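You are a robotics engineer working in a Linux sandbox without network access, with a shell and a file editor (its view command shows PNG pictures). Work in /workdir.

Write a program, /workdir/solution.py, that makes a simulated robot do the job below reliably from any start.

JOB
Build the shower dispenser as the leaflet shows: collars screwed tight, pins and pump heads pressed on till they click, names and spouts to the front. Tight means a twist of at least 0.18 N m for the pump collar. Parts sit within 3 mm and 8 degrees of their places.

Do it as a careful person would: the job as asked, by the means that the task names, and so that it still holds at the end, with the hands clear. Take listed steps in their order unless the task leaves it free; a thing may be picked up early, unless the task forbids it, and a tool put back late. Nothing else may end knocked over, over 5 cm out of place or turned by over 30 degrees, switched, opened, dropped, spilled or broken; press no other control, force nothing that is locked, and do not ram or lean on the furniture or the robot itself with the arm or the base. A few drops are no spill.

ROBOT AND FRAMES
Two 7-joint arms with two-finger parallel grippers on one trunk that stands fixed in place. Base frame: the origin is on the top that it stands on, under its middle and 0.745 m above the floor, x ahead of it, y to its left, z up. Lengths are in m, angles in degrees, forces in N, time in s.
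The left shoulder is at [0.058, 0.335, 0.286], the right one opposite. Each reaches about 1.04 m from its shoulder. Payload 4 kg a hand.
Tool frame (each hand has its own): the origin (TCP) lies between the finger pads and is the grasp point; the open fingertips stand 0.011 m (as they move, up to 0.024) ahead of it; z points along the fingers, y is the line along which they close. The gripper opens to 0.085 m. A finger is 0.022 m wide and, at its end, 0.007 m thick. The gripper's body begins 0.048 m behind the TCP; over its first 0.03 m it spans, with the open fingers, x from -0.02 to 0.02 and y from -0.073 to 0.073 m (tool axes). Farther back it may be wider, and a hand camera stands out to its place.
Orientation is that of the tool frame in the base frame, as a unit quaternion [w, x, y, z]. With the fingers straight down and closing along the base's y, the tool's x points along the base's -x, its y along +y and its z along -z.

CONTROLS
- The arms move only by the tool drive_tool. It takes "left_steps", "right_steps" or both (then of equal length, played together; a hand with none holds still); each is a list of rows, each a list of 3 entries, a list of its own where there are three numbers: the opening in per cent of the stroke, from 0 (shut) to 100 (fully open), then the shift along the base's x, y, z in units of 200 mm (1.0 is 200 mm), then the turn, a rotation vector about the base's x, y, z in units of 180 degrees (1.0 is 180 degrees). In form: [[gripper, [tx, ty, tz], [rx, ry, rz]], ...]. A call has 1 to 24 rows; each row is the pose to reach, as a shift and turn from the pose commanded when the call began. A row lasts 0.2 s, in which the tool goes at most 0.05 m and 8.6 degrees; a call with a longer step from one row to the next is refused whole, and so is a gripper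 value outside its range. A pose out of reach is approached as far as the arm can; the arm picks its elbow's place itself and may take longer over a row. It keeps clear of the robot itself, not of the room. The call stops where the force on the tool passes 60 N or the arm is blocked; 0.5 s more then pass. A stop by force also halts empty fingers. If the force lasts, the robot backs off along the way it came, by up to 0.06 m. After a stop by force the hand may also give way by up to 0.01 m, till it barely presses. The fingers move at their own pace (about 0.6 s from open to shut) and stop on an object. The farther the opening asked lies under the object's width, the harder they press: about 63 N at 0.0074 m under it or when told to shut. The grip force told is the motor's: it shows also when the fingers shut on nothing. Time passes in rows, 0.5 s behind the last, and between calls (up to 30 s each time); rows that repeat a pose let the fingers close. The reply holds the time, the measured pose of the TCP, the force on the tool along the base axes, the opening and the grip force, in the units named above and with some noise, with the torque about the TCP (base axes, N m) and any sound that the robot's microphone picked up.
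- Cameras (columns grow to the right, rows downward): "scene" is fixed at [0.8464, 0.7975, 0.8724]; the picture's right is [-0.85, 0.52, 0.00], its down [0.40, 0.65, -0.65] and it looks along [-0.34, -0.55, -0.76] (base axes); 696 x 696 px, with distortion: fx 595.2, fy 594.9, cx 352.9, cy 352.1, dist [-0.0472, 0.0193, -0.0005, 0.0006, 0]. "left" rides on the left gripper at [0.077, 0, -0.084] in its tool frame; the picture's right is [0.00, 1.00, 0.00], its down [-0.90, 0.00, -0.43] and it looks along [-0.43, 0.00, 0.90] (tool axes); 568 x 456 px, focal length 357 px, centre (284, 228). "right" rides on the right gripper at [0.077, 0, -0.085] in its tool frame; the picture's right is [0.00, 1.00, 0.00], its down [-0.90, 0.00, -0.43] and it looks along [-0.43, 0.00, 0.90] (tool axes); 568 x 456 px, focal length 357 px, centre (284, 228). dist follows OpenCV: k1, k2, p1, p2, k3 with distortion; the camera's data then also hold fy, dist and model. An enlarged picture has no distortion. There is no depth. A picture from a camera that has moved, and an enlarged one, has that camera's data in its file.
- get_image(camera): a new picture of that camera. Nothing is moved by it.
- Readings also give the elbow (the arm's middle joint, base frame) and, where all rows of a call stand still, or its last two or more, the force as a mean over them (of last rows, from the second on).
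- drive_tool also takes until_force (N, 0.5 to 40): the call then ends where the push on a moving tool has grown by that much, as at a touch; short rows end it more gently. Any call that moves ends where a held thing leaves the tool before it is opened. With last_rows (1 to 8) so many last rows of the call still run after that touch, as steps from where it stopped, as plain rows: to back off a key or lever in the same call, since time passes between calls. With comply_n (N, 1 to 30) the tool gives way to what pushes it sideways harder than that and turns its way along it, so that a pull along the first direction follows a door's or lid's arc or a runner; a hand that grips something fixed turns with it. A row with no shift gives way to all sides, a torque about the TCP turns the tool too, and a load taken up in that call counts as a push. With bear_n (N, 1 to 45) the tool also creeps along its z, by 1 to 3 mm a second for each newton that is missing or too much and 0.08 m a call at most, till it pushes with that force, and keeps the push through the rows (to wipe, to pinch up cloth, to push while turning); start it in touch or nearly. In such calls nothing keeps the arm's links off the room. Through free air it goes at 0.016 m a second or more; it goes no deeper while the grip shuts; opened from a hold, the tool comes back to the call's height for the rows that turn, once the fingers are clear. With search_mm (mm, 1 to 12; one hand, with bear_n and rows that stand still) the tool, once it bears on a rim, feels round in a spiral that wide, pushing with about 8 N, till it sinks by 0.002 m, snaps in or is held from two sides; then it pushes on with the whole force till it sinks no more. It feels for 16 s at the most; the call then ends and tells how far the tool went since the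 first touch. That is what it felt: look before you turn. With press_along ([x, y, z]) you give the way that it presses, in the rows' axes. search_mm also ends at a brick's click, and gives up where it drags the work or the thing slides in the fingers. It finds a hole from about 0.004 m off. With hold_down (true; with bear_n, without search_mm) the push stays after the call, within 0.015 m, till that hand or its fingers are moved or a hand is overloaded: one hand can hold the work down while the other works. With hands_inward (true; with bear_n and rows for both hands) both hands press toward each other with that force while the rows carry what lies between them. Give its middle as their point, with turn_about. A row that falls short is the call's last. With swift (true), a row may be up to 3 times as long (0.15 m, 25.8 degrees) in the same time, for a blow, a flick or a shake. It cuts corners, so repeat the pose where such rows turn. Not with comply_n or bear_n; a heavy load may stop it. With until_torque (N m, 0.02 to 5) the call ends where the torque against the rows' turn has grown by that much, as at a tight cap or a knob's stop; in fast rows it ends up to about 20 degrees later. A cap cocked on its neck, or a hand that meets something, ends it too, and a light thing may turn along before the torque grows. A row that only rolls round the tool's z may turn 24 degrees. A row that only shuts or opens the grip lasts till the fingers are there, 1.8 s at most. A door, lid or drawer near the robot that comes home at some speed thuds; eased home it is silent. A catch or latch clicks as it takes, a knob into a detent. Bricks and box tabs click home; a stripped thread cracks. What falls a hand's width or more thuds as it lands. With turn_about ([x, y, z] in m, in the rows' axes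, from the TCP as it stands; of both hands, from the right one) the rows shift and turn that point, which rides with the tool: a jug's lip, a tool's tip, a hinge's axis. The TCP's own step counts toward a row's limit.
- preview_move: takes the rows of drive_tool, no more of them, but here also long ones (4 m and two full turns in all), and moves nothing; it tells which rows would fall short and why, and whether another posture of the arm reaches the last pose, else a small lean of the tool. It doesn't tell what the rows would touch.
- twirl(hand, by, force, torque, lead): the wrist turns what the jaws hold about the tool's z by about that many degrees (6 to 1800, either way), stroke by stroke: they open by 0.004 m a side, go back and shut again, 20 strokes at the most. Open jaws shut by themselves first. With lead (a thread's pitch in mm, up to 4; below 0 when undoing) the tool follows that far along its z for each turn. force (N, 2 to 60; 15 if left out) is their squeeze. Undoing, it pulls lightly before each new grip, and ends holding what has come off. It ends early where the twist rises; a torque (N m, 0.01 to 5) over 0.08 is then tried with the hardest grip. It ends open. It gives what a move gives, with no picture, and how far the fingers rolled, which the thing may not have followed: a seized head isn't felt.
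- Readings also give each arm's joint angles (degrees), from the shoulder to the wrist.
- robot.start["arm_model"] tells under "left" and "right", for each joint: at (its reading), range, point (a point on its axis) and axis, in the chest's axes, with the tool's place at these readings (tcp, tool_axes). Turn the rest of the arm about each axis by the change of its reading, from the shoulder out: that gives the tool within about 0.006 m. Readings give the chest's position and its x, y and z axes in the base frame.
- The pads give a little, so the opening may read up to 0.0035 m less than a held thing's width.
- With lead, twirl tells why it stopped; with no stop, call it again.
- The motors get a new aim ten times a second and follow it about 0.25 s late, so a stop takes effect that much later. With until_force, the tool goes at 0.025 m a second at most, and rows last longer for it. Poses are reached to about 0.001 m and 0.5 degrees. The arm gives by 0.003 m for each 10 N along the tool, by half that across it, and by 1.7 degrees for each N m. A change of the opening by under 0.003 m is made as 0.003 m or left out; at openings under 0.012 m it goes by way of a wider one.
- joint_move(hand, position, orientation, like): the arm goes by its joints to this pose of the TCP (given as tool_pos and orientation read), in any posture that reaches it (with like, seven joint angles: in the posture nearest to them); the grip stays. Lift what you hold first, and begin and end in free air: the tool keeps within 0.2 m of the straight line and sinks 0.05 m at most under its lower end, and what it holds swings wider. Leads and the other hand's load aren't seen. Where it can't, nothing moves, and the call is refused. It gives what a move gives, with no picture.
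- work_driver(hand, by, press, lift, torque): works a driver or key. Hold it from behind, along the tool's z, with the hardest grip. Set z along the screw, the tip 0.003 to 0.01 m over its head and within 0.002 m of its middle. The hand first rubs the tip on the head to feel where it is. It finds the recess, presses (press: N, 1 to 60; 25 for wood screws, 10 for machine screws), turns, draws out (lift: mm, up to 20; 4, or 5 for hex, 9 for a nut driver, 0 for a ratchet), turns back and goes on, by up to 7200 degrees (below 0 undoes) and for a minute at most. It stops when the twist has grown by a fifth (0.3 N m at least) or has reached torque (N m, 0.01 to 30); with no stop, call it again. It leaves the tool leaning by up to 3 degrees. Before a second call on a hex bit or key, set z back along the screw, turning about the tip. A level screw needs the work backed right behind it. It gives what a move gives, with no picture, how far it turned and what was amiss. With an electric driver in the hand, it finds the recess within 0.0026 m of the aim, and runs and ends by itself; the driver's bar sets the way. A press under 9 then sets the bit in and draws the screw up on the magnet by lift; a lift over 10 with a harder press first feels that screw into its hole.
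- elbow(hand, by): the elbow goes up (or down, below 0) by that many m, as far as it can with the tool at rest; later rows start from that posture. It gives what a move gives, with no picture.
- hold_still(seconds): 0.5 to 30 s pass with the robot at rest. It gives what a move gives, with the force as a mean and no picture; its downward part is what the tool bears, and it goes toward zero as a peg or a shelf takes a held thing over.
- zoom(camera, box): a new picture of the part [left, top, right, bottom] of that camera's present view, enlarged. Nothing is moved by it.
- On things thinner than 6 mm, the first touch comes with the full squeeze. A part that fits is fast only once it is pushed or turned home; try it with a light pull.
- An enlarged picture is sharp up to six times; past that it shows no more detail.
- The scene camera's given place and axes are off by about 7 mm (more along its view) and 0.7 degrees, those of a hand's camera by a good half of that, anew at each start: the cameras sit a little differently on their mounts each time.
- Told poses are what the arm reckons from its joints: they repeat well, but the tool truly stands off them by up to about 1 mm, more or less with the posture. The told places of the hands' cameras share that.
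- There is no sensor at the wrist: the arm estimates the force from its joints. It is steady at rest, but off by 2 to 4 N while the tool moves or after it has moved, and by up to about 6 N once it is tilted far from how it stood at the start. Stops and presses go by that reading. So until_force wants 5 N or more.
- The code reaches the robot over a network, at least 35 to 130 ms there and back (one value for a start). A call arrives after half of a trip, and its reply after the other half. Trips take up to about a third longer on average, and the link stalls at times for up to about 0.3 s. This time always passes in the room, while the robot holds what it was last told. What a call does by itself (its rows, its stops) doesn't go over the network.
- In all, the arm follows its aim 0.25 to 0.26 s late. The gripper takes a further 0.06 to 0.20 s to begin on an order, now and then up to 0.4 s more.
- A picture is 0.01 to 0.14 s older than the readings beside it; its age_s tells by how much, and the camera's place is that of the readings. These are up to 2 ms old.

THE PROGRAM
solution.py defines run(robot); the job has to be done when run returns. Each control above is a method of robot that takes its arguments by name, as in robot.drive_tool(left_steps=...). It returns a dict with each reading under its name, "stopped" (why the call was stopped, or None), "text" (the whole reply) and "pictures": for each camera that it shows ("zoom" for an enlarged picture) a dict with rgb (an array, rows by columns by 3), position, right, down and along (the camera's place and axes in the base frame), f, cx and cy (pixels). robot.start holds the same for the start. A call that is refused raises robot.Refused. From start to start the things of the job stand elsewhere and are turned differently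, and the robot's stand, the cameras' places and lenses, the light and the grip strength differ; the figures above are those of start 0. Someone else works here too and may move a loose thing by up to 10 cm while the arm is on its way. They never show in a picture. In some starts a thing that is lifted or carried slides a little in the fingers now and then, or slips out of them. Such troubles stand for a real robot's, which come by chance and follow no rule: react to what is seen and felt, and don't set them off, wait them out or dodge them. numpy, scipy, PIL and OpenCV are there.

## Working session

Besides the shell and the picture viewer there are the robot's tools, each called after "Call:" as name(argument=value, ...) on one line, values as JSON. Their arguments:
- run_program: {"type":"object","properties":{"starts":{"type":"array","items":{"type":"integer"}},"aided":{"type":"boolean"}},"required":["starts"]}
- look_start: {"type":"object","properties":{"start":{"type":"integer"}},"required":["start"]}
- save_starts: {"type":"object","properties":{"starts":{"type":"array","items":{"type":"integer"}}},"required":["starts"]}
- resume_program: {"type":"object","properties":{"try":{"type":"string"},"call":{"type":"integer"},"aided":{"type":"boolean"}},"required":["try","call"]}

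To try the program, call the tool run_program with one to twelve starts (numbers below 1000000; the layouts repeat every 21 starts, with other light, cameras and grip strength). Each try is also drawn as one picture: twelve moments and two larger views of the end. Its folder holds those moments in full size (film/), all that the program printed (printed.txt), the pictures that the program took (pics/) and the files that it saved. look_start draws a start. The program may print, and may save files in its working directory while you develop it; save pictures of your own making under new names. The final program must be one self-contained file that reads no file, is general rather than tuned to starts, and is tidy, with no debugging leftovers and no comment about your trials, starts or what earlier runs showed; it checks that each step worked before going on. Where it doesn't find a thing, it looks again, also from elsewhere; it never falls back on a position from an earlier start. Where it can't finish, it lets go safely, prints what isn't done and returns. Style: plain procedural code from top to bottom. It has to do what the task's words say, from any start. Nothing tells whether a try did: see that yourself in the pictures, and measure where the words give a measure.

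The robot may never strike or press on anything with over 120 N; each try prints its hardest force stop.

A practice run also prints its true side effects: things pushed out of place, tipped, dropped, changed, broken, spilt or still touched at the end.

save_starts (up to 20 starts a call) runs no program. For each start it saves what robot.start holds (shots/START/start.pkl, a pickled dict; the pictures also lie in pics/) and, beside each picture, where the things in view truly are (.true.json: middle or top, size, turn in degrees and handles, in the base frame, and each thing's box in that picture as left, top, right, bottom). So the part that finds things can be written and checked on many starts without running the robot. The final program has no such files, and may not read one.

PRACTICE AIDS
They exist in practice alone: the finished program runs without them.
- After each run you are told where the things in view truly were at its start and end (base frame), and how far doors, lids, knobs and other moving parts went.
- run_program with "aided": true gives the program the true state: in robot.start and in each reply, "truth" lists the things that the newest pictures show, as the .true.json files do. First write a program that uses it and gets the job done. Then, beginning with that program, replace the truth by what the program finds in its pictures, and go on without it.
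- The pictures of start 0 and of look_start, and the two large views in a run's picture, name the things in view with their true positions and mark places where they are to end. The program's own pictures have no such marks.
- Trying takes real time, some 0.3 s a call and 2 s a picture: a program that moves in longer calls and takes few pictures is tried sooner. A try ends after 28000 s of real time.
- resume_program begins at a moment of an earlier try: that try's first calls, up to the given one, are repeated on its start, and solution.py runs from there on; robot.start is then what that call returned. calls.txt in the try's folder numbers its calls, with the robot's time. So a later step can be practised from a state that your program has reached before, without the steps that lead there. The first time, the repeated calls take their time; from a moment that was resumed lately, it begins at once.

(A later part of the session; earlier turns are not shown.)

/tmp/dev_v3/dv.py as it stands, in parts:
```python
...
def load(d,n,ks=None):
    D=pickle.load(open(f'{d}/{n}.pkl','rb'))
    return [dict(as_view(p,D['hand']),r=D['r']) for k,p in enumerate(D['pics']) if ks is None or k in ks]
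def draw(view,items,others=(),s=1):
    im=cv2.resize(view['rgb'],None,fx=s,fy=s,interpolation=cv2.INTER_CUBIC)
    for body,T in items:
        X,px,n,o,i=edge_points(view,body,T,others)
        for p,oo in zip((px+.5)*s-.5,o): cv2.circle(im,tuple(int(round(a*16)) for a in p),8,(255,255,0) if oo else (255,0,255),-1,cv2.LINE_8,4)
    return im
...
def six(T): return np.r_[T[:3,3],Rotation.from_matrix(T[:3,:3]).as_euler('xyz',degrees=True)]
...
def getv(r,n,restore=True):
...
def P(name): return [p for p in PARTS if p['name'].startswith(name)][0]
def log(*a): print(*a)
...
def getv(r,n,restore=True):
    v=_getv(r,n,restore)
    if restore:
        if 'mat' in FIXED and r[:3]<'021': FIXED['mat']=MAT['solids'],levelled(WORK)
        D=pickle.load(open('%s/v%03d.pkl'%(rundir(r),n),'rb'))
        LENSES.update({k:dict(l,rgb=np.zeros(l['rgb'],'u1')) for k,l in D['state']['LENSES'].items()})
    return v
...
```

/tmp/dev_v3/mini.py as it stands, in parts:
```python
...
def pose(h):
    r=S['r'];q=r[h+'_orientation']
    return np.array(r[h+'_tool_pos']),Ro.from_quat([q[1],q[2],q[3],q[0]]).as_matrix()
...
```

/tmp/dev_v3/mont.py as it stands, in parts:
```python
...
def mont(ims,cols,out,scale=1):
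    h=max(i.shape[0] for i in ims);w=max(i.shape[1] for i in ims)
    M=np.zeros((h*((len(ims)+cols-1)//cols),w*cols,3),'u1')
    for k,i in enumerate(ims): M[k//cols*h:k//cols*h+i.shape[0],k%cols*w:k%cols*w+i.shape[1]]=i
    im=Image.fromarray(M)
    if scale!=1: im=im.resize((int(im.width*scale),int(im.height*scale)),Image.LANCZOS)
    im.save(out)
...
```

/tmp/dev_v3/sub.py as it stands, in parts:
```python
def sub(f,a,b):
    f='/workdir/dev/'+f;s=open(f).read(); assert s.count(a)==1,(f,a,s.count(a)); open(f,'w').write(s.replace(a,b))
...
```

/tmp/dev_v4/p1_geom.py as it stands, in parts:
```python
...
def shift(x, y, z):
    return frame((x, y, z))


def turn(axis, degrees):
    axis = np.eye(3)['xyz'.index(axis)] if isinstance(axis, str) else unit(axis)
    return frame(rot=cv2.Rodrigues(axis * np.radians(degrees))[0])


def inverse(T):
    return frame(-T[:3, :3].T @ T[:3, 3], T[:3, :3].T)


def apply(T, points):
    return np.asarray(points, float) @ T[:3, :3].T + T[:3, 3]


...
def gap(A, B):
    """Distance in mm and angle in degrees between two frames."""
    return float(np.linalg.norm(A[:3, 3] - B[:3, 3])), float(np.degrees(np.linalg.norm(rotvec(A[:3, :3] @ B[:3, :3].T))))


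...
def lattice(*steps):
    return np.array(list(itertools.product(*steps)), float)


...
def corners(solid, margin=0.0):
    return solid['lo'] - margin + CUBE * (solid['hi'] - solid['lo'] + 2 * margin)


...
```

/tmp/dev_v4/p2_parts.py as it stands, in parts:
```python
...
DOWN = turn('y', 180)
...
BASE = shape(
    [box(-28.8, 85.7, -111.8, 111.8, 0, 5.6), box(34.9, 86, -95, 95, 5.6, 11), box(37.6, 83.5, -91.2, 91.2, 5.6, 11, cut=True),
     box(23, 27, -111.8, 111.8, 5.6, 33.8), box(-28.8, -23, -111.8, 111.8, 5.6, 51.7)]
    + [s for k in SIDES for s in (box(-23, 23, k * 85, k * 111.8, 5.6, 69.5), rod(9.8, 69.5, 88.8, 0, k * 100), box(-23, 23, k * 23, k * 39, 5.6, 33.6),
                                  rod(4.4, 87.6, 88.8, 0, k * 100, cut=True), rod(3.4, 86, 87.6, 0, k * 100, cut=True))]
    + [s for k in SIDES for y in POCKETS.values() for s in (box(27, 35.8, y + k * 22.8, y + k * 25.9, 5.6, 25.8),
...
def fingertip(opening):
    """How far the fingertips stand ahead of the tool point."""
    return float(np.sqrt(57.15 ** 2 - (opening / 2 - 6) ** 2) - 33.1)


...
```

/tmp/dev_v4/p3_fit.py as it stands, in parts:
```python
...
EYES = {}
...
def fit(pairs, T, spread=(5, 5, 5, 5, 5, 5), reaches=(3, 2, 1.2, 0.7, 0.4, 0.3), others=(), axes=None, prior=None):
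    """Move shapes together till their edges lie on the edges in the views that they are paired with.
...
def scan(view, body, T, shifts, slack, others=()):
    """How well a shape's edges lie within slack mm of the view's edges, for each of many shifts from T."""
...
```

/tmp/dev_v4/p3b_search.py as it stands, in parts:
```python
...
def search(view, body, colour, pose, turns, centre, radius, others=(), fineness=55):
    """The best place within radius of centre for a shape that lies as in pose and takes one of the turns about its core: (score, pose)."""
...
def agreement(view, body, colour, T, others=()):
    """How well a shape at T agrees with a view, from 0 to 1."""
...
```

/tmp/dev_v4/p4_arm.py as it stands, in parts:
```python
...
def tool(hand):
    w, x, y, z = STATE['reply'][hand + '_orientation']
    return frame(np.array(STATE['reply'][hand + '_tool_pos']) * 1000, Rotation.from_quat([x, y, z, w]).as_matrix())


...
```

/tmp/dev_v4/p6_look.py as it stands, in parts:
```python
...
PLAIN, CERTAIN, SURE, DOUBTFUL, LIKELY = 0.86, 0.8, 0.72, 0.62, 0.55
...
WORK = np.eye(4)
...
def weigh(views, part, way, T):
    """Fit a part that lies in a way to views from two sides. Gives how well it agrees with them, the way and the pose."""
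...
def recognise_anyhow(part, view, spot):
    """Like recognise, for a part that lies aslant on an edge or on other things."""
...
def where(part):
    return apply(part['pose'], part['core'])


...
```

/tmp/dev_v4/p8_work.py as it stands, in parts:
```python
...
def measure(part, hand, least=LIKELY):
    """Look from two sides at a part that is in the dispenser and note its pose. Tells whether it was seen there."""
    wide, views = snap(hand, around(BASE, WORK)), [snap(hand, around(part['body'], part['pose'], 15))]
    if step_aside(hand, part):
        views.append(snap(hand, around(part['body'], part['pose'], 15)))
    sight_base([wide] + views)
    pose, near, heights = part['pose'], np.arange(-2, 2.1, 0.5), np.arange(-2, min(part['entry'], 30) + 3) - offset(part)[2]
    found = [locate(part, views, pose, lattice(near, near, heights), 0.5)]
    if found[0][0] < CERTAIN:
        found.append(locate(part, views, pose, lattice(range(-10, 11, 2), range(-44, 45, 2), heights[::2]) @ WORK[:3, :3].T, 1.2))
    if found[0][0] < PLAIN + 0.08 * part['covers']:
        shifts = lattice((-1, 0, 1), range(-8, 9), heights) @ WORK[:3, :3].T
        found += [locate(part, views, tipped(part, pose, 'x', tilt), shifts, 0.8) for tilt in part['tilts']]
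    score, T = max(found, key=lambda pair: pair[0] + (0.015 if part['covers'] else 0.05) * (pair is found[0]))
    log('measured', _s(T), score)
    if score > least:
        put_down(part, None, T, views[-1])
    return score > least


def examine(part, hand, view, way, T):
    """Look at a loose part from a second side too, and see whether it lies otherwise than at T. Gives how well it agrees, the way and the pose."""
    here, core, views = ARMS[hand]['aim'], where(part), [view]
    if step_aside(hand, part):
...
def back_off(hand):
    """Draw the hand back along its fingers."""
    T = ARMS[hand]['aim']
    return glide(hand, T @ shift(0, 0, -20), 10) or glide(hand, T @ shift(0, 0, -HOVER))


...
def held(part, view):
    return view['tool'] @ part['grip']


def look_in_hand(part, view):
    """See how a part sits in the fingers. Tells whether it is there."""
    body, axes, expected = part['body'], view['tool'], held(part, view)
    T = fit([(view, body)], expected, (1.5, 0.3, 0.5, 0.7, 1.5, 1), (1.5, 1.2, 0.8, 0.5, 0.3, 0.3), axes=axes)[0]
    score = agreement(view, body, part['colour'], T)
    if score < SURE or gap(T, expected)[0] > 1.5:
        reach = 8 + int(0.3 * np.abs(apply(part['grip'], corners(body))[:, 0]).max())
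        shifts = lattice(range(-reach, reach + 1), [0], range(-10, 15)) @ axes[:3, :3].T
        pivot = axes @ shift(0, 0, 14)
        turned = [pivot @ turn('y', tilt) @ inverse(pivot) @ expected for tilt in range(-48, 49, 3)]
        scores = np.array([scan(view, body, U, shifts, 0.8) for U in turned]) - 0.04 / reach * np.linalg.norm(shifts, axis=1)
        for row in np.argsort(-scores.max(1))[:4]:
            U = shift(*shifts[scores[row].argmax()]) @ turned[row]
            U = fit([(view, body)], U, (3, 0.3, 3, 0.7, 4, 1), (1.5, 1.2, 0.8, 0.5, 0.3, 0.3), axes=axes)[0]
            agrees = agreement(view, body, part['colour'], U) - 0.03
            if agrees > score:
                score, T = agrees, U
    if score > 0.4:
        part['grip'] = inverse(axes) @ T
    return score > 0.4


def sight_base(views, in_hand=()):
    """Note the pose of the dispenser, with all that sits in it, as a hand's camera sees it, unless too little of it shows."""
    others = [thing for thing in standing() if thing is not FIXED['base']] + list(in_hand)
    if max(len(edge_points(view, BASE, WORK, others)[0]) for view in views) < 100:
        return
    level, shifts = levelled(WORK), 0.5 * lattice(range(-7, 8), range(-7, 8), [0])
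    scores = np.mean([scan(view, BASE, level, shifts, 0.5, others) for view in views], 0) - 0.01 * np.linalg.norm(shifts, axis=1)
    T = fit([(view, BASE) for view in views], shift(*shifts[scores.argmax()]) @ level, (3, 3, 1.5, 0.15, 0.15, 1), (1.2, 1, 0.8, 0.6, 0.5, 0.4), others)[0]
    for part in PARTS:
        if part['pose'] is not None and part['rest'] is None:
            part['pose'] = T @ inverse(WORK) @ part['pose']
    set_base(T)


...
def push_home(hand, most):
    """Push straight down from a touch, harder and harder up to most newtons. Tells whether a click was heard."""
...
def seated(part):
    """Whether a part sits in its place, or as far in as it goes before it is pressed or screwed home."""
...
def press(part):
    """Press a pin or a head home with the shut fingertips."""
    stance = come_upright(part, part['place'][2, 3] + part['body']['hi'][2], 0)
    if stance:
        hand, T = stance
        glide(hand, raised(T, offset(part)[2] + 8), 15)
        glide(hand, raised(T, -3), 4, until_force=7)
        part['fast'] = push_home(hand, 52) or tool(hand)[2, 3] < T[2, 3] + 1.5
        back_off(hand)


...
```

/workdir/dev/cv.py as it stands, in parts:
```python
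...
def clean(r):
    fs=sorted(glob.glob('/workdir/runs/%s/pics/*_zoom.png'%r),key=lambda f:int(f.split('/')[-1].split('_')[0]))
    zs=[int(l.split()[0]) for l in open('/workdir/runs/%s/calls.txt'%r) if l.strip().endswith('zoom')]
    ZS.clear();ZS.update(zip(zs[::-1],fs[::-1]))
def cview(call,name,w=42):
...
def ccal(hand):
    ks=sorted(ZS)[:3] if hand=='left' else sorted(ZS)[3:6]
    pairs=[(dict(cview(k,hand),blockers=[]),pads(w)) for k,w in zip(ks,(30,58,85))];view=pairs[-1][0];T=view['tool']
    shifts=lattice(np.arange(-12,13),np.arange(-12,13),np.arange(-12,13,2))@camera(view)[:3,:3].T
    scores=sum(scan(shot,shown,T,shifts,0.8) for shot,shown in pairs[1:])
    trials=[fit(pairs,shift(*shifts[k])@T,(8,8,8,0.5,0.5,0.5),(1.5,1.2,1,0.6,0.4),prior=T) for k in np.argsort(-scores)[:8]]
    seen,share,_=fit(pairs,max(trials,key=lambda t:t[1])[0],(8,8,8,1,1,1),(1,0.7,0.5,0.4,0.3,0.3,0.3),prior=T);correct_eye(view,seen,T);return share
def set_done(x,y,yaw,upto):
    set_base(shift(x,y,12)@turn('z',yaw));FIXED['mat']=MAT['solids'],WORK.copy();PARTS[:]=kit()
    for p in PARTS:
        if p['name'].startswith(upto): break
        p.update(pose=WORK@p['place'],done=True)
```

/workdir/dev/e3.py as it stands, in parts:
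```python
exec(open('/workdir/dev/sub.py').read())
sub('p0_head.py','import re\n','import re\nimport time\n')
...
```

View /workdir/m.png

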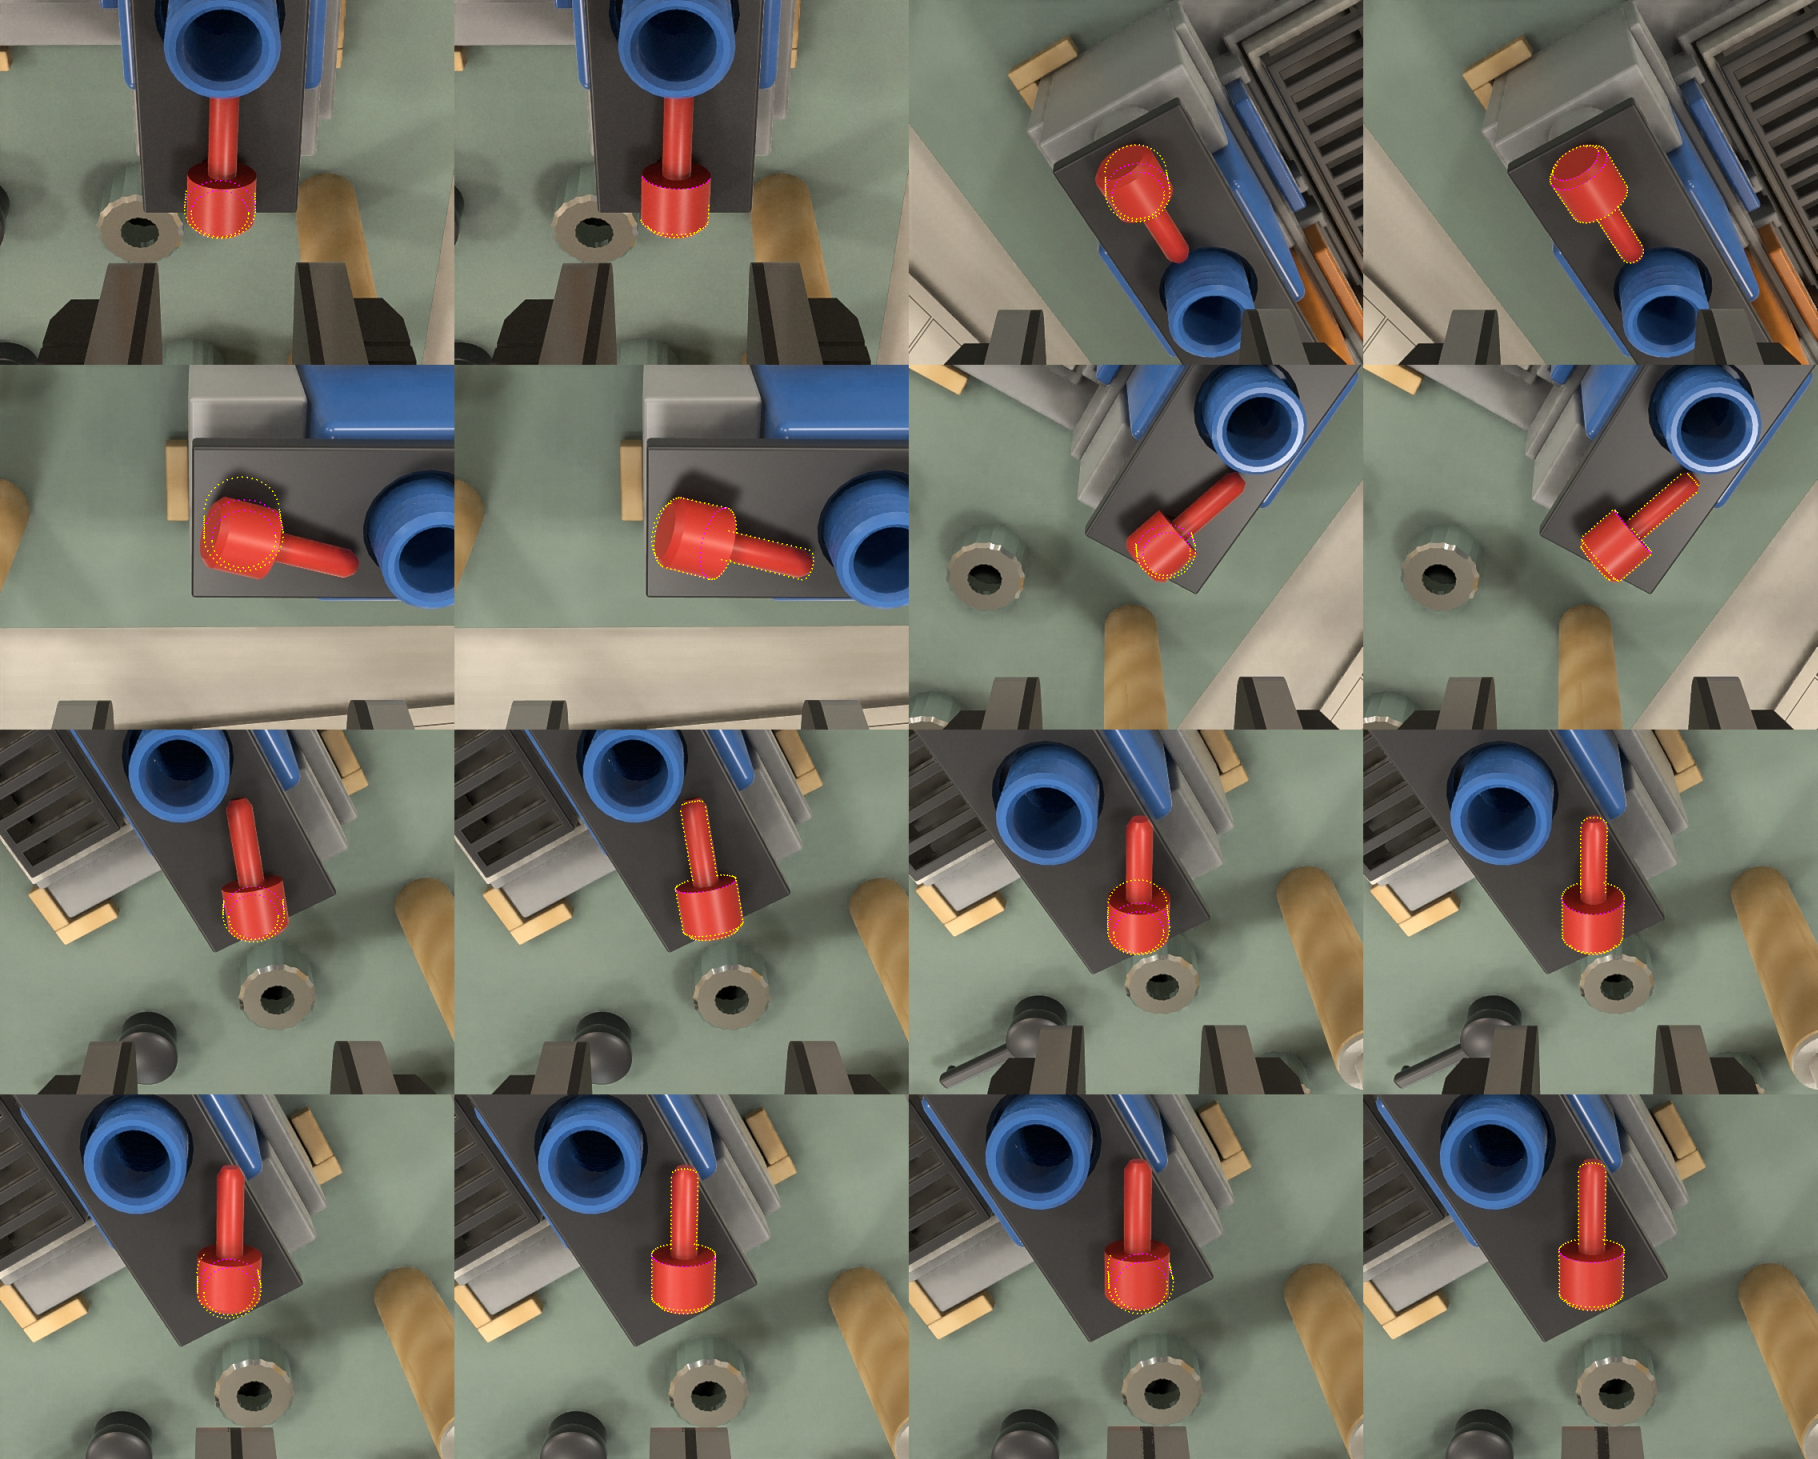

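```bash
cd /workdir; cat > dev/ih.py <<'E'
"""ih.py shard: in-hand scores of logged runs -> /tmp/ih{shard}.pkl"""
exec(open('/workdir/dev/dv.py').read())
k=int(sys.argv[1]);out=[]
for d in sorted(glob.glob('/workdir/runs/03[02]_start*')+glob.glob('/workdir/runs/022_start*'))[k::2]:
    r=d.split('/')[-1];last=None
    if not glob.glob(d+'/log.txt'): continue
    for l in open(d+'/log.txt'):
        m=re.search(r'snap \w+ #(\d+)',l)
        if m: last=int(m[1])
        m=re.search(r'look_in_hand (.*) (left|right) ->',l)
        if m:
            try: v=getv(r,last)
            except Exception as e: continue
            p=P(m[1]);G=p['grip'].copy();ok=look_in_hand(p,v);s=agreement(v,p['body'],p['colour'],held(p,v))
            out.append((p['kind'],s,ok,r,last,m[1],six(p['grip']@inverse(G)).round(1)))
pickle.dump(out,open('/tmp/ih%d.pkl'%k,'wb'))
E
(timeout 400 python dev/ih.py 0 & timeout 400 python dev/ih.py 1; wait); python - <<'E'
import pickle,numpy as np
np.set_printoptions(precision=2,suppress=True,linewidth=170)
o=pickle.load(open('/tmp/ih0.pkl','rb'))+pickle.load(open('/tmp/ih1.pkl','rb'))
for k in sorted({x[0] for x in o}):
    v=sorted([x for x in o if x[0]==k],key=lambda x:x[1]);print(k,len(v),np.percentile([x[1] for x in v if x[3]>'03'],[0,2,5,10,25,50,90]))
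    for x in v[:6]: print('    %.2f'%x[1],*x[2:])
E
```

```text
bar 28 [0.73 0.78 0.84 0.85 0.9  0.94 0.96]
    0.73 True 032_start76 186 locking bar [ 0.  -0.   0.1  0.  -1.1 -0.2]
    0.84 True 022_start5 164 locking bar [-0.2 -0.  -0.1  0.   0.4  0. ]
    0.84 True 032_start84 284 locking bar [-0.3 -0.1  0.2 -0.1  0.4 -0.1]
    0.85 True 032_start78 110 locking bar [-0.3 -0.2 -0.  -0.1  0.1 -0. ]
    0.88 True 032_start77 172 locking bar [-0.  -0.1  0.3  0.  -0.9 -0. ]
    0.88 True 032_start83 122 locking bar [ 0.1  0.2  0.1  0.1  1.  -0. ]
bottle 122 [0.75 0.79 0.8  0.82 0.94 0.97 0.99]
    0.75 True 030_start71 161 green bottle [-0.3  0.   0.1  0.1 -0.1 -0.1]
    0.79 True 022_start16 102 blue bottle [ 5.3 -0.2 15.4 -0.1 -8.  -0.1]
    0.79 True 030_start69 90 orange bottle [-0.1 -0.   0.1 -0.   0.1  0. ]
    0.79 True 030_start69 94 orange bottle [ 0.8 -0.1 -0.2 -0.  -0.3  0.2]
    0.80 True 030_start69 93 orange bottle [ 0.1  0.1  0.1  0.   0.  -0.1]
    0.80 True 030_start69 91 orange bottle [ 0.2 -0.1  0.1 -0.   0.   0. ]
collar 87 [0.82 0.83 0.83 0.85 0.87 0.89 0.93]
    0.82 True 032_start86 207 collar of the orange bottle [-0.2  0.1 -0.1  0.1  0.2  0. ]
    0.83 True 030_start69 198 collar of the orange bottle [-0.3 -0.1 -0.1 -0.1  0.2 -0. ]
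    0.83 True 030_start72 279 collar of the blue bottle [ 1.  -0.1 -3.6 -0.1  2.   0. ]
    0.83 True 032_start86 218 collar of the blue bottle [ 0.1 -0.   0.1  0.  -0.1  0. ]
    0.84 True 030_start74 203 collar of the orange bottle [-0.8  0.1 -0.1  0.   0.1  0. ]
    0.84 True 030_start100 204 collar of the blue bottle [-0.3 -0.  -0.1 -0.1  0.  -0. ]
grid 33 [0.92 0.92 0.92 0.92 0.93 0.95 0.97]
    0.79 True 022_start9 112 drip grid [-0.1 -0.1  0.2  0.  -0.8 -0.2]
    0.79 True 022_start6 75 drip grid [ 0.2 -0.   0.1 -0.  -0.1  0. ]
    0.81 True 022_start9 118 drip grid [-0.1  0.1  0.4  0.1  0.2 -0.1]
    0.85 True 022_start5 89 drip grid [ 1.1 -0.2 -7.8 -0.2 -0.5  0. ]
    0.92 True 022_start0 80 drip grid [-0.1 -0.1  0.5 -0.1 -0.5 -0.1]
    0.92 True 032_start76 124 drip grid [ 0.   0.1  0.6  0.1 -0.1 -0.1]
head 92 [0.85 0.85 0.86 0.87 0.91 0.92 0.96]
    0.79 True 022_start15 270 head of the blue bottle [-0.4  0.2 -0.   0.1  0.  -0.1]
    0.83 True 022_start0 295 head of the orange bottle [ 0.7 -0.1 -0.3 -0.2 -1.3  0.7]
    0.85 True 032_start84 393 head of the green bottle [-0.5  0.1  0.1  0.   0.4  0.5]
    0.85 True 030_start69 221 head of the green bottle [-0.3  0.   0.2 -0.1  0.2  0.3]
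    0.85 True 030_start68 206 head of the blue bottle [ 0.6  0.1  0.1  0.1 -0.3  0.2]
    0.86 True 030_start75 218 head of the blue bottle [-0.8  0.2  0.   0.   0.   0.2]
pin 84 [0.71 0.72 0.75 0.78 0.9  0.92 0.95]
    0.71 True 030_start61 201 second pin [ 0.9  0.   0.1 -0.1  0.   0.1]
    0.72 True 030_start74 130 second pin [-8.4  0.1  5.7  0.  23.4  0.2]
    0.73 True 032_start79 117 second pin [-0.3  0.1 -0.1 -0.  -0.   0.1]
    0.76 True 032_start78 118 first pin [ 0.6  0.1  0.   0.1 -0.  -0. ]
    0.76 True 030_start70 168 second pin [-0.3  0.   0.  -0.  -0.1  0. ]
    0.77 True 032_start76 207 second pin [ 0.9  0.   0.1 -0.  -0.   0. ]
plate 105 [0.73 0.79 0.84 0.9  0.94 0.98 0.99]
    0.73 True 032_start80 164 green name plate [ 1.4 -0.   0.2  0.  -0.6 -0.1]
    0.77 True 032_start80 153 green name plate [  1.6   0.   -7.    0.  -38.9   0. ]
    0.81 True 022_start15 100 blue name plate [-0.8  0.  -0.2 -0.1  1.2  0.2]
    0.81 True 022_start9 142 orange name plate [-0.6 -0.2 -0.1  0.   0.1 -0.2]
    0.81 True 032_start80 156 green name plate [-0.  -0.  -0.   0.1  0.1  0. ]
    0.83 True 032_start80 155 green name plate [-0.   0.  -0.   0.1  0.   0.1]
pump 88 [0.78 0.79 0.81 0.85 0.87 0.91 0.95]
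    0.78 True 032_start81 187 pump of the blue bottle [-0.1 -0.2 -0.  -0.5  0.3 -0. ]
    0.78 True 030_start72 237 pump of the orange bottle [-0.7 -0.1 -0.  -0.1  0.4 -0. ]
    0.79 True 032_start86 178 pump of the orange bottle [-0.3  0.1 -0.1  0.   0.8 -0. ]
    0.81 True 022_start0 208 pump of the orange bottle [-0.5 -0.  -0.1  0.  -0.  -0. ]
    0.81 True 030_start61 223 pump of the orange bottle [-0.2  0.1 -0.1  0.   0.4  0. ]
    0.82 True 032_start84 322 pump of the orange bottle [-0.3  0.1 -0.1  0.1  0.3 -0. ]
trough 44 [0.98 0.99 0.99 0.99 1.   1.   1.  ]
    0.75 True 022_start9 66 drip trough [-0.3 -0.  -0.2  0.   0.8 -0. ]
    0.76 True 022_start19 137 drip trough [-0.  -0.  -0.   0.   0.1 -0. ]
    0.78 True 022_start19 135 drip trough [ 0.  -0.   0.  -0.  -0.1  0. ]
    0.78 True 022_start19 139 drip trough [ 0.3  0.1  0.   0.1 -0.2  0.1]
    0.78 True 022_start19 133 drip trough [-0.1 -0.  -0.  -0.   0.  -0. ]
    0.81 True 022_start19 131 drip trough [ 0.1 -0.  -0.  -0.  -0.1 -0.2]
```

```bash
cd /workdir; cat > /tmp/c3.py <<'E'
exec(open('/workdir/dev/cv.py').read())
ims=[]
def trial(p,v,Gs):
    res=[]
    for G in Gs:
        p['grip']=inverse(G);ok=look_in_hand(p,v);T=held(p,v);res.append((agreement(v,p['body'],p['colour'],T),T))
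    print([round(r[0],2) for r in res]);s,T=max(res,key=first)
    ims.append(draw(v,[(p['body'],T)]))
    U=fit([(v,p['body'])],T,(3,1,3,6,4,6),(2.5,2,1.5,1.2,0.8,0.5,0.3,0.3),axes=v['tool'])[0];print('best',s,six(inverse(v['tool'])@T),'free',agreement(v,p['body'],p['colour'],U),six(inverse(v['tool'])@U))
    ims.append(draw(v,[(p['body'],U)]))
clean('036_start208');ccal('left');set_done(420.3,88.3,-45,'second');p=P('second')
Gs=[shift(0,0,6)@DOWN@turn('y',t)@shift(0,0,4.5-fingertip(15)) for t in (-60,-45,-30,0,30,45,60)]
for k in (394,489): trial(p,cview(k,'left',15),Gs)
clean('036_start200');ccal('left');set_done(420.5,88.5,-45,'collar');p=P('collar')
for k in (757,761,770): trial(p,cview(k,'left',27),[shift(0,0,11)@DOWN@shift(0,0,7-fingertip(29))])
mont(ims,4,scale=.8)
E
python /tmp/c3.py
```

```text
[0.46, 0.48, 0.48, 0.09, 0.07, 0.11, 0.1]
best 0.47928736902457925 [  -2.53   -0.07   34.65  180.    -53.23 -180.  ] free 0.48021715528432446 [  -2.91   -0.29   35.43 -178.98  -52.9  -179.95]
[0.92, 0.93, 0.92, 0.7, 0.73, 0.71, 0.67]
best 0.9274389807585084 [  2.67  -0.17  21.02 179.72 -82.95 179.81] free 0.9236564439785541 [   3.16   -0.16   20.43  178.78  -82.93 -179.99]
[0.09]
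best 0.08768535042023876 [   0.      0.     27.41 -180.      0.   -180.  ] free 0.102708325353082 [  0.32   0.04  27.25 179.1    0.49 179.99]
[0.08]
best 0.08230002767952216 [  0.    -0.    27.41 180.     0.   180.  ] free 0.11723781127466155 [ -0.06   0.23  27.48 179.12   0.81 179.98]
[0.1]
best 0.10123673402156906 [  0.     0.    27.41 180.     0.   180.  ] free 0.12278681636937432 [  0.22  -0.01  27.6  179.2    0.19 179.99]
```

View /workdir/m.png

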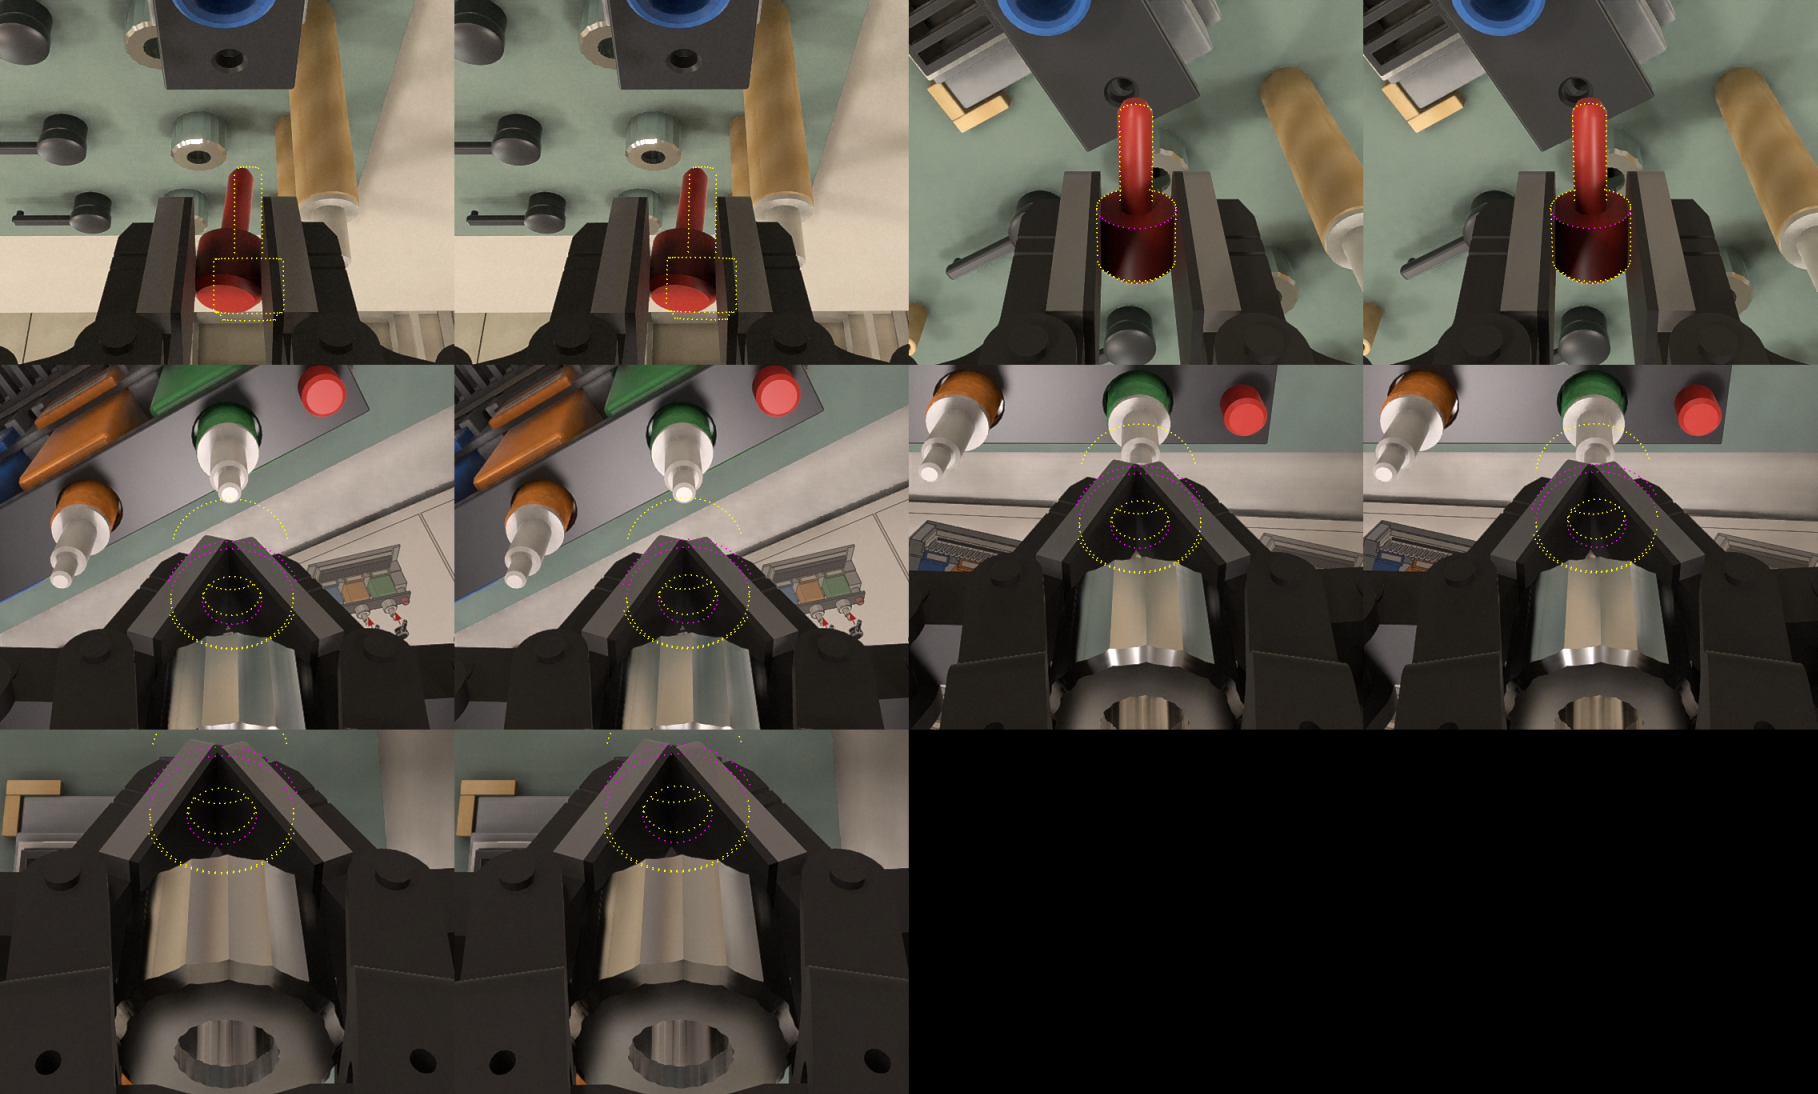

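```bash
cd /workdir; python - <<'E'
import re
s=open('/tmp/c3.py').read()
s=s[:s.index("clean('036_start208')")]+'''clean('036_start208');ccal('left');ccal('right');print(six(EYES['left']),six(EYES['right']));set_done(420.3,88.3,-45,'second');p=P('second')
Gs=[shift(0,0,6)@DOWN@turn('y',t)@shift(0,0,4.5-fingertip(15)) for t in (-60,-45,-30,0,30,45,60)]
v=cview(394,'right',15);trial(p,v,Gs);print('tool',W(v['tool']))
ims.append(draw(cview(393,'right',15),[(BASE,WORK),(P('locking')['body'],P('locking')['pose'])]))
mont(ims,3,scale=1)
'''
open('/tmp/c4.py','w').write(s)
E
python /tmp/c4.py; sed -n '745,782p' runs/036_start200/calls.txt | paste - - - -
```

```text
[-3.52 -3.19  2.44  0.37 -0.15  0.05] [ 0.6   4.17 -1.8  -0.09  0.02  0.26]
[0.54, 0.52, 0.69, 0.75, 0.75, 0.76, 0.75]
best 0.7642618853129324 [  -4.75    0.     16.97  179.99   41.83 -180.  ] free 0.7516594956302534 [  -3.89    0.15   15.89 -179.39   41.5   180.  ]
tool [   2.    82.3  169.4 -179.9   29.9  -90.3]
745 1048.8 s zoom	746 1051.4 s drive_tool	747 1052.5 s hold_still	748 1052.6 s zoom
749 1054.7 s drive_tool	750 1056.4 s drive_tool	751 1057.6 s drive_tool	752 1058.4 s drive_tool
753 1059.9 s drive_tool	754 1062.5 s joint_move	755 1063.6 s hold_still	756 1063.7 s zoom
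757 1063.8 s zoom	758 1066.9 s joint_move	759 1068.0 s hold_still	760 1068.1 s zoom
761 1068.3 s zoom	762 1070.4 s drive_tool	763 1072.9 s joint_move	764 1075.3 s joint_move
765 1077.8 s joint_move	766 1080.2 s joint_move	767 1081.0 s drive_tool	768 1082.1 s hold_still
769 1082.2 s zoom	770 1082.3 s zoom	771 1084.5 s drive_tool	772 1087.7 s drive_tool
773 1088.7 s drive_tool	774 1089.9 s drive_tool	775 1090.9 s drive_tool	776 1092.1 s drive_tool
777 1093.2 s drive_tool	778 1096.1 s joint_move	779 1096.9 s drive_tool	780 1098.0 s hold_still
781 1098.2 s zoom	782 1098.3 s zoom		
```

View /workdir/m.png

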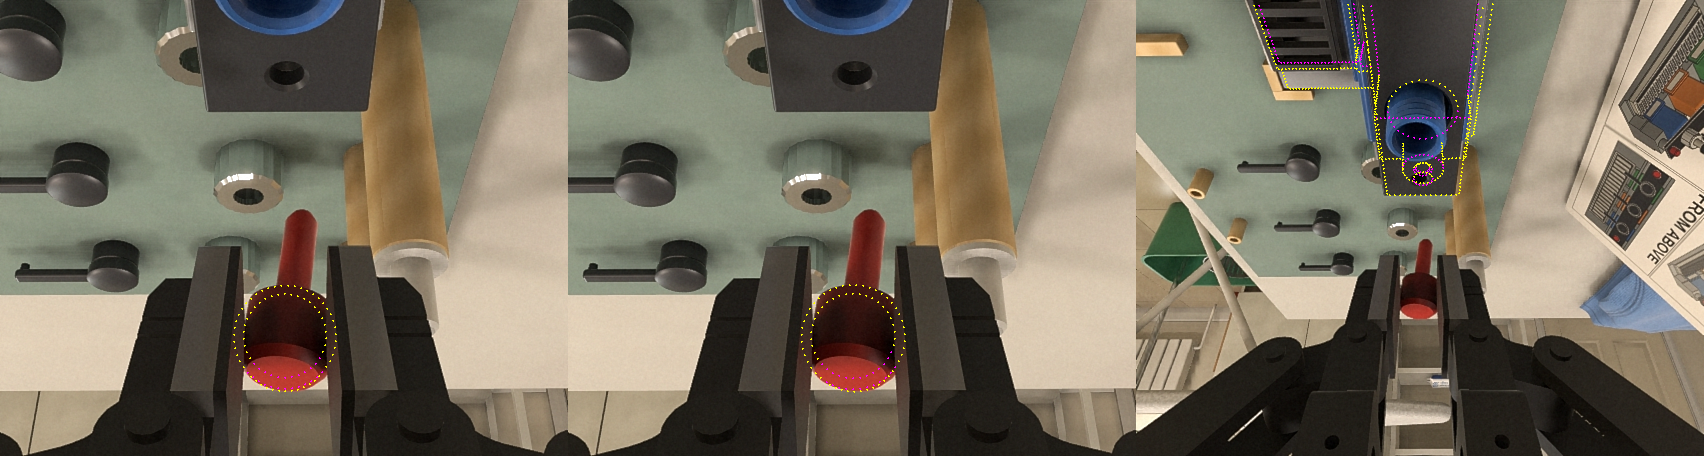

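```bash
cd /workdir; cat dev/sub.py; cat > /tmp/e10.py <<'E'
exec(open('/workdir/dev/sub.py').read())
f='/workdir/dev/p8_work.py'
s=open(f).read()
a=s.index('def look_in_hand');b=s.index('def sight_base')
s=s[:a]+'''def look_in_hand(part, view):
    """See how a part sits in the fingers; the more it seems to have turned there, the better it has to agree. Tells whether it is there."""
    body, axes, expected = part['body'], view['tool'], held(part, view)
    reaches = (1.5, 1.2, 0.8, 0.5, 0.3, 0.3)
    T = fit([(view, body)], expected, (1.5, 0.3, 0.5, 0.7, 1.5, 1), reaches, axes=axes)[0]
    score = agreement(view, body, part['colour'], T)
    if score < SURE or gap(T, expected)[0] > 1.5:
        reach = 8 + int(0.3 * np.abs(apply(part['grip'], corners(body))[:, 0]).max())
        shifts = lattice(range(-reach, reach + 1), [0], range(-10, 15)) @ axes[:3, :3].T
        pivot = axes @ shift(0, 0, 14)
        swung = [turn('y', tilt) for tilt in range(-48, 49, 3)]
        skewed = [turn(axis, skew) @ turn('y', tilt) for axis in 'xz' for skew in (-12, -6, 6, 12) for tilt in (-10, 0, 10)]
        for turns, spread, less in ((swung, (3, 0.3, 3, 0.7, 4, 1), 0.03), (skewed, (3, 0.6, 3, 3, 4, 3), 0.08)):
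            turned = [pivot @ R @ inverse(pivot) @ expected for R in turns]
            scores = np.array([scan(view, body, U, shifts, 0.8) for U in turned]) - 0.04 / reach * np.linalg.norm(shifts, axis=1)
            for row in np.argsort(-scores.max(1))[:4]:
                U = fit([(view, body)], shift(*shifts[scores[row].argmax()]) @ turned[row], spread, reaches, axes=axes)[0]
                agrees = agreement(view, body, part['colour'], U) - less - gap(U, expected)[1] / 350
                if agrees > score:
                    score, T = agrees, U
    log('in hand', score, gap(T, expected))
    if score > LIKELY:
        part['grip'] = inverse(axes) @ T
    return score > LIKELY


'''+s[b:]
open(f,'w').write(s)
E
python /tmp/e10.py; python /tmp/c4.py; python /tmp/c3.py | tail -9; cp /tmp/ih0.pkl /tmp/ih0_old.pkl; cp /tmp/ih1.pkl /tmp/ih1_old.pkl; python /tmp/c4.py >/dev/null
```

```text
def sub(f,a,b):
    f='/workdir/dev/'+f;s=open(f).read(); assert s.count(a)==1,(f,a,s.count(a)); open(f,'w').write(s.replace(a,b))
def between_(f,a,b,new):
    f='/workdir/dev/'+f;s=open(f).read();i=s.index(a);j=s.index(b,i) if b else len(s);open(f,'w').write(s[:i]+new+s[j:])
[-3.52 -3.19  2.44  0.37 -0.15  0.05] [ 0.6   4.17 -1.8  -0.09  0.02  0.26]
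in hand 0.5904495114306412 (13.947280568798202, 11.906509533171297)
in hand 0.6007060205794944 (18.652615446359565, 16.435477216463955)
in hand 0.7092958780785406 (15.115979980898622, 7.604991311838268)
in hand 0.626080169181373 (9.408768078693997, 31.17680617431886)
in hand 0.7150969827233327 (8.135270957791613, 1.0718341143288639)
in hand 0.7252174451321995 (6.822793330992224, 3.165554063256619)
in hand 0.6726830290180341 (5.819390830159763, 17.870159230770177)
[0.7, 0.73, 0.81, 0.75, 0.75, 0.76, 0.75]
best 0.8110244246837962 [  -9.14    0.97   33.68 -171.95  -27.27  176.83] free 0.9184189503410453 [  -8.88    0.93   33.03 -172.19  -26.21  177.37]
tool [   2.    82.3  169.4 -179.9   29.9  -90.3]
in hand 0.2684292379983267 (14.113877204180051, 11.174287489575004)
[0.09]
best 0.08768535042023876 [   0.      0.     27.41 -180.      0.   -180.  ] free 0.102708325353082 [  0.32   0.04  27.25 179.1    0.49 179.99]
in hand 0.3252658532054152 (11.123218642013276, 22.248806989594346)
[0.08]
best 0.08230002767952216 [  0.    -0.    27.41 180.     0.   180.  ] free 0.11723781127466155 [ -0.06   0.23  27.48 179.12   0.81 179.98]
in hand 0.28636867670357163 (13.474815945195761, 13.01295848790693)
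[0.1]
best 0.10123673402156906 [  0.     0.    27.41 180.     0.   180.  ] free 0.12278681636937432 [  0.22  -0.01  27.6  179.2    0.19 179.99]
```

View /workdir/m.png

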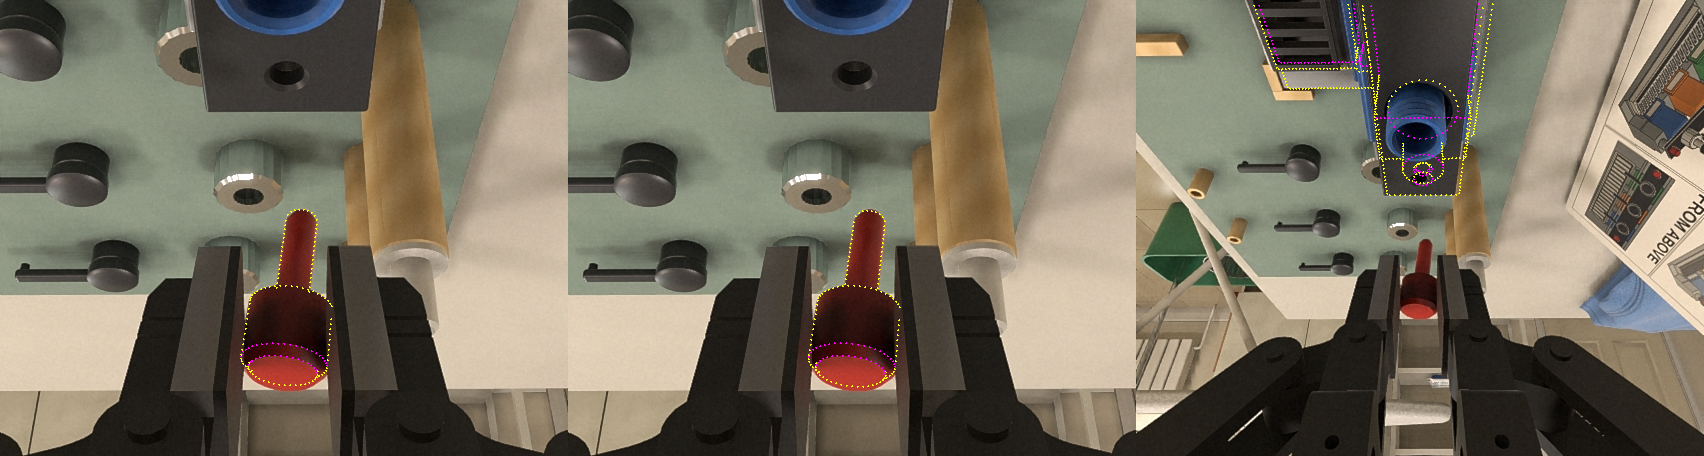

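```bash
cd /workdir; cat > /tmp/e11.py <<'E'
exec(open('/workdir/dev/sub.py').read())
f='p8_work.py'
sub(f,'''                U = fit([(view, body)], shift(*shifts[scores[row].argmax()]) @ turned[row], spread, reaches, axes=axes)[0]
''','''                U = fit([(view, body)], shift(*shifts[scores[row].argmax()]) @ turned[row], spread, reaches, axes=axes)[0]
                U = fit([(view, body)], U, spread, reaches, axes=axes)[0]
''')
sub(f,'''    log('measured', _s(T), score)
    if score > least:
''','''    log('measured', _s(T), score)
    if score < CERTAIN and not part['fast']:
        spots = [where(part) + [0, 0, up] for up in (0, 0.8 * min(part['entry'], 30))]
        aslant, _, U = max((weigh(views, part, *recognise_anyhow(part, view, spot)[1:]) for view in views for spot in spots), key=first)
        log('aslant', _s(U), aslant)
        if aslant > max(score, DOUBTFUL):
            score, T = aslant, U
    if score > least:
''')
sub(f,'''"""Look from two sides at a part that is in the dispenser and note its pose.''','''"""Look from two sides at a part that is in the dispenser, or lies aslant on it, and note its pose.''')
sub(f,'''        part['fast'] = push_home(hand, 52) or tool(hand)[2, 3] < T[2, 3] + 1.5
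        back_off(hand)
''','''        clicked, home = push_home(hand, 52), tool(hand)[2, 3] < T[2, 3] + 1.5
        back_off(hand)
        part['fast'] = clicked or home and measure(part, hand, CERTAIN) and seated(part)
''')
E
python /tmp/e11.py; python - <<'E'
s=open('/workdir/dev/ih.py').read().replace("ok=look_in_hand(p,v)","log=lambda *a:0;ok=look_in_hand(p,v)");open('/workdir/dev/ih.py','w').write(s)
E
(timeout 400 python dev/ih.py 0 & timeout 400 python dev/ih.py 1; wait); python - <<'E'
import pickle,numpy as np
np.set_printoptions(precision=2,suppress=True,linewidth=170)
L=lambda s:pickle.load(open('/tmp/ih0%s.pkl'%s,'rb'))+pickle.load(open('/tmp/ih1%s.pkl'%s,'rb'))
n=0
for a,b in zip(L('_old'),L('')):
    if not b[2] or np.abs(a[6]-b[6]).max()>.6: n+=1;print(a[3:6],'%.2f'%a[1],a[6],'-> %.2f'%b[1],b[2],b[6])
print(n,len(L('')))
E
```

```text
('022_start4', 141, 'second pin') 1.00 [-3.1  0.1  1.   0.   8.4  0.1] -> 0.99 True [-0.7  0.1 -0.6  0.1  0.1  0.2]
('030_start100', 71, 'green name plate') 0.96 [  6.   -0.    4.7   0.  -11.   -0.2] -> 0.93 True [ 0.5  0.1  2.1  0.2 -1.  -0.5]
('030_start65', 102, 'blue bottle') 0.87 [-3.  -0.2  6.6 -0.2  2.9  0.1] -> 0.86 True [-2.4 -0.2  6.5 -0.3  2.3  0.2]
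('030_start72', 279, 'collar of the blue bottle') 0.83 [ 1.  -0.1 -3.6 -0.1  2.   0. ] -> 0.84 True [ 1.7 -0.2 -3.6 -0.2  0.2  0. ]
('030_start74', 130, 'second pin') 0.72 [-8.4  0.1  5.7  0.  23.4  0.2] -> 0.80 True [ 0.6 -1.3 -0.6 -6.  -0.8  0.6]
('032_start76', 278, 'collar of the orange bottle') 0.91 [ 0.9 -0.1 -3.9 -0.1 -1.4 -0. ] -> 0.90 True [ 0.7 -0.1 -4.  -0.1 -0.1 -0. ]
('032_start80', 153, 'green name plate') 0.77 [  1.6   0.   -7.    0.  -38.9   0. ] -> 0.84 True [-14.3   1.7   5.    6.2  -1.3   0.6]
('032_start80', 154, 'green name plate') 0.93 [ 23.8  -0.3   6.8  -0.1 -45.2  -0.3] -> 0.91 True [-0.3 -1.4 -0.6 -6.2  9.9 -0.8]
('022_start16', 100, 'blue bottle') 0.83 [-8.2 -0.1  2.4 -0.1 11.4 -0.4] -> 0.82 True [-6.7  0.   3.9 -0.1  9.6 -0.7]
('022_start9', 162, 'green bottle') 0.97 [-1.8 -0.2  2.7 -0.1 -0.5 -0.3] -> 0.95 True [-1.  -0.5  1.7 -0.1 -1.  -0.5]
('030_start61', 201, 'second pin') 0.71 [ 0.9  0.   0.1 -0.1  0.   0.1] -> 0.87 True [ 0.5 -1.8  1.3 -4.7 -0.8 -0.8]
('030_start67', 147, 'second pin') 0.90 [-2.2  0.   3.7 -0.   4.8  0. ] -> 0.91 True [-1.   0.1  3.1 -0.   2.6  0. ]
('032_start83', 168, 'pump of the blue bottle') 0.86 [-0.8  0.  -1.2 -0.   0.5 -0. ] -> 0.87 True [-4.6 -0.1  3.   0.   1.5  0. ]
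13 683
```

Call:
save_starts(starts=[208])

```text
shots/208: start.pkl, pics/000_scene.true.json, pics/000_right.true.json, pics/000_left.true.json
```

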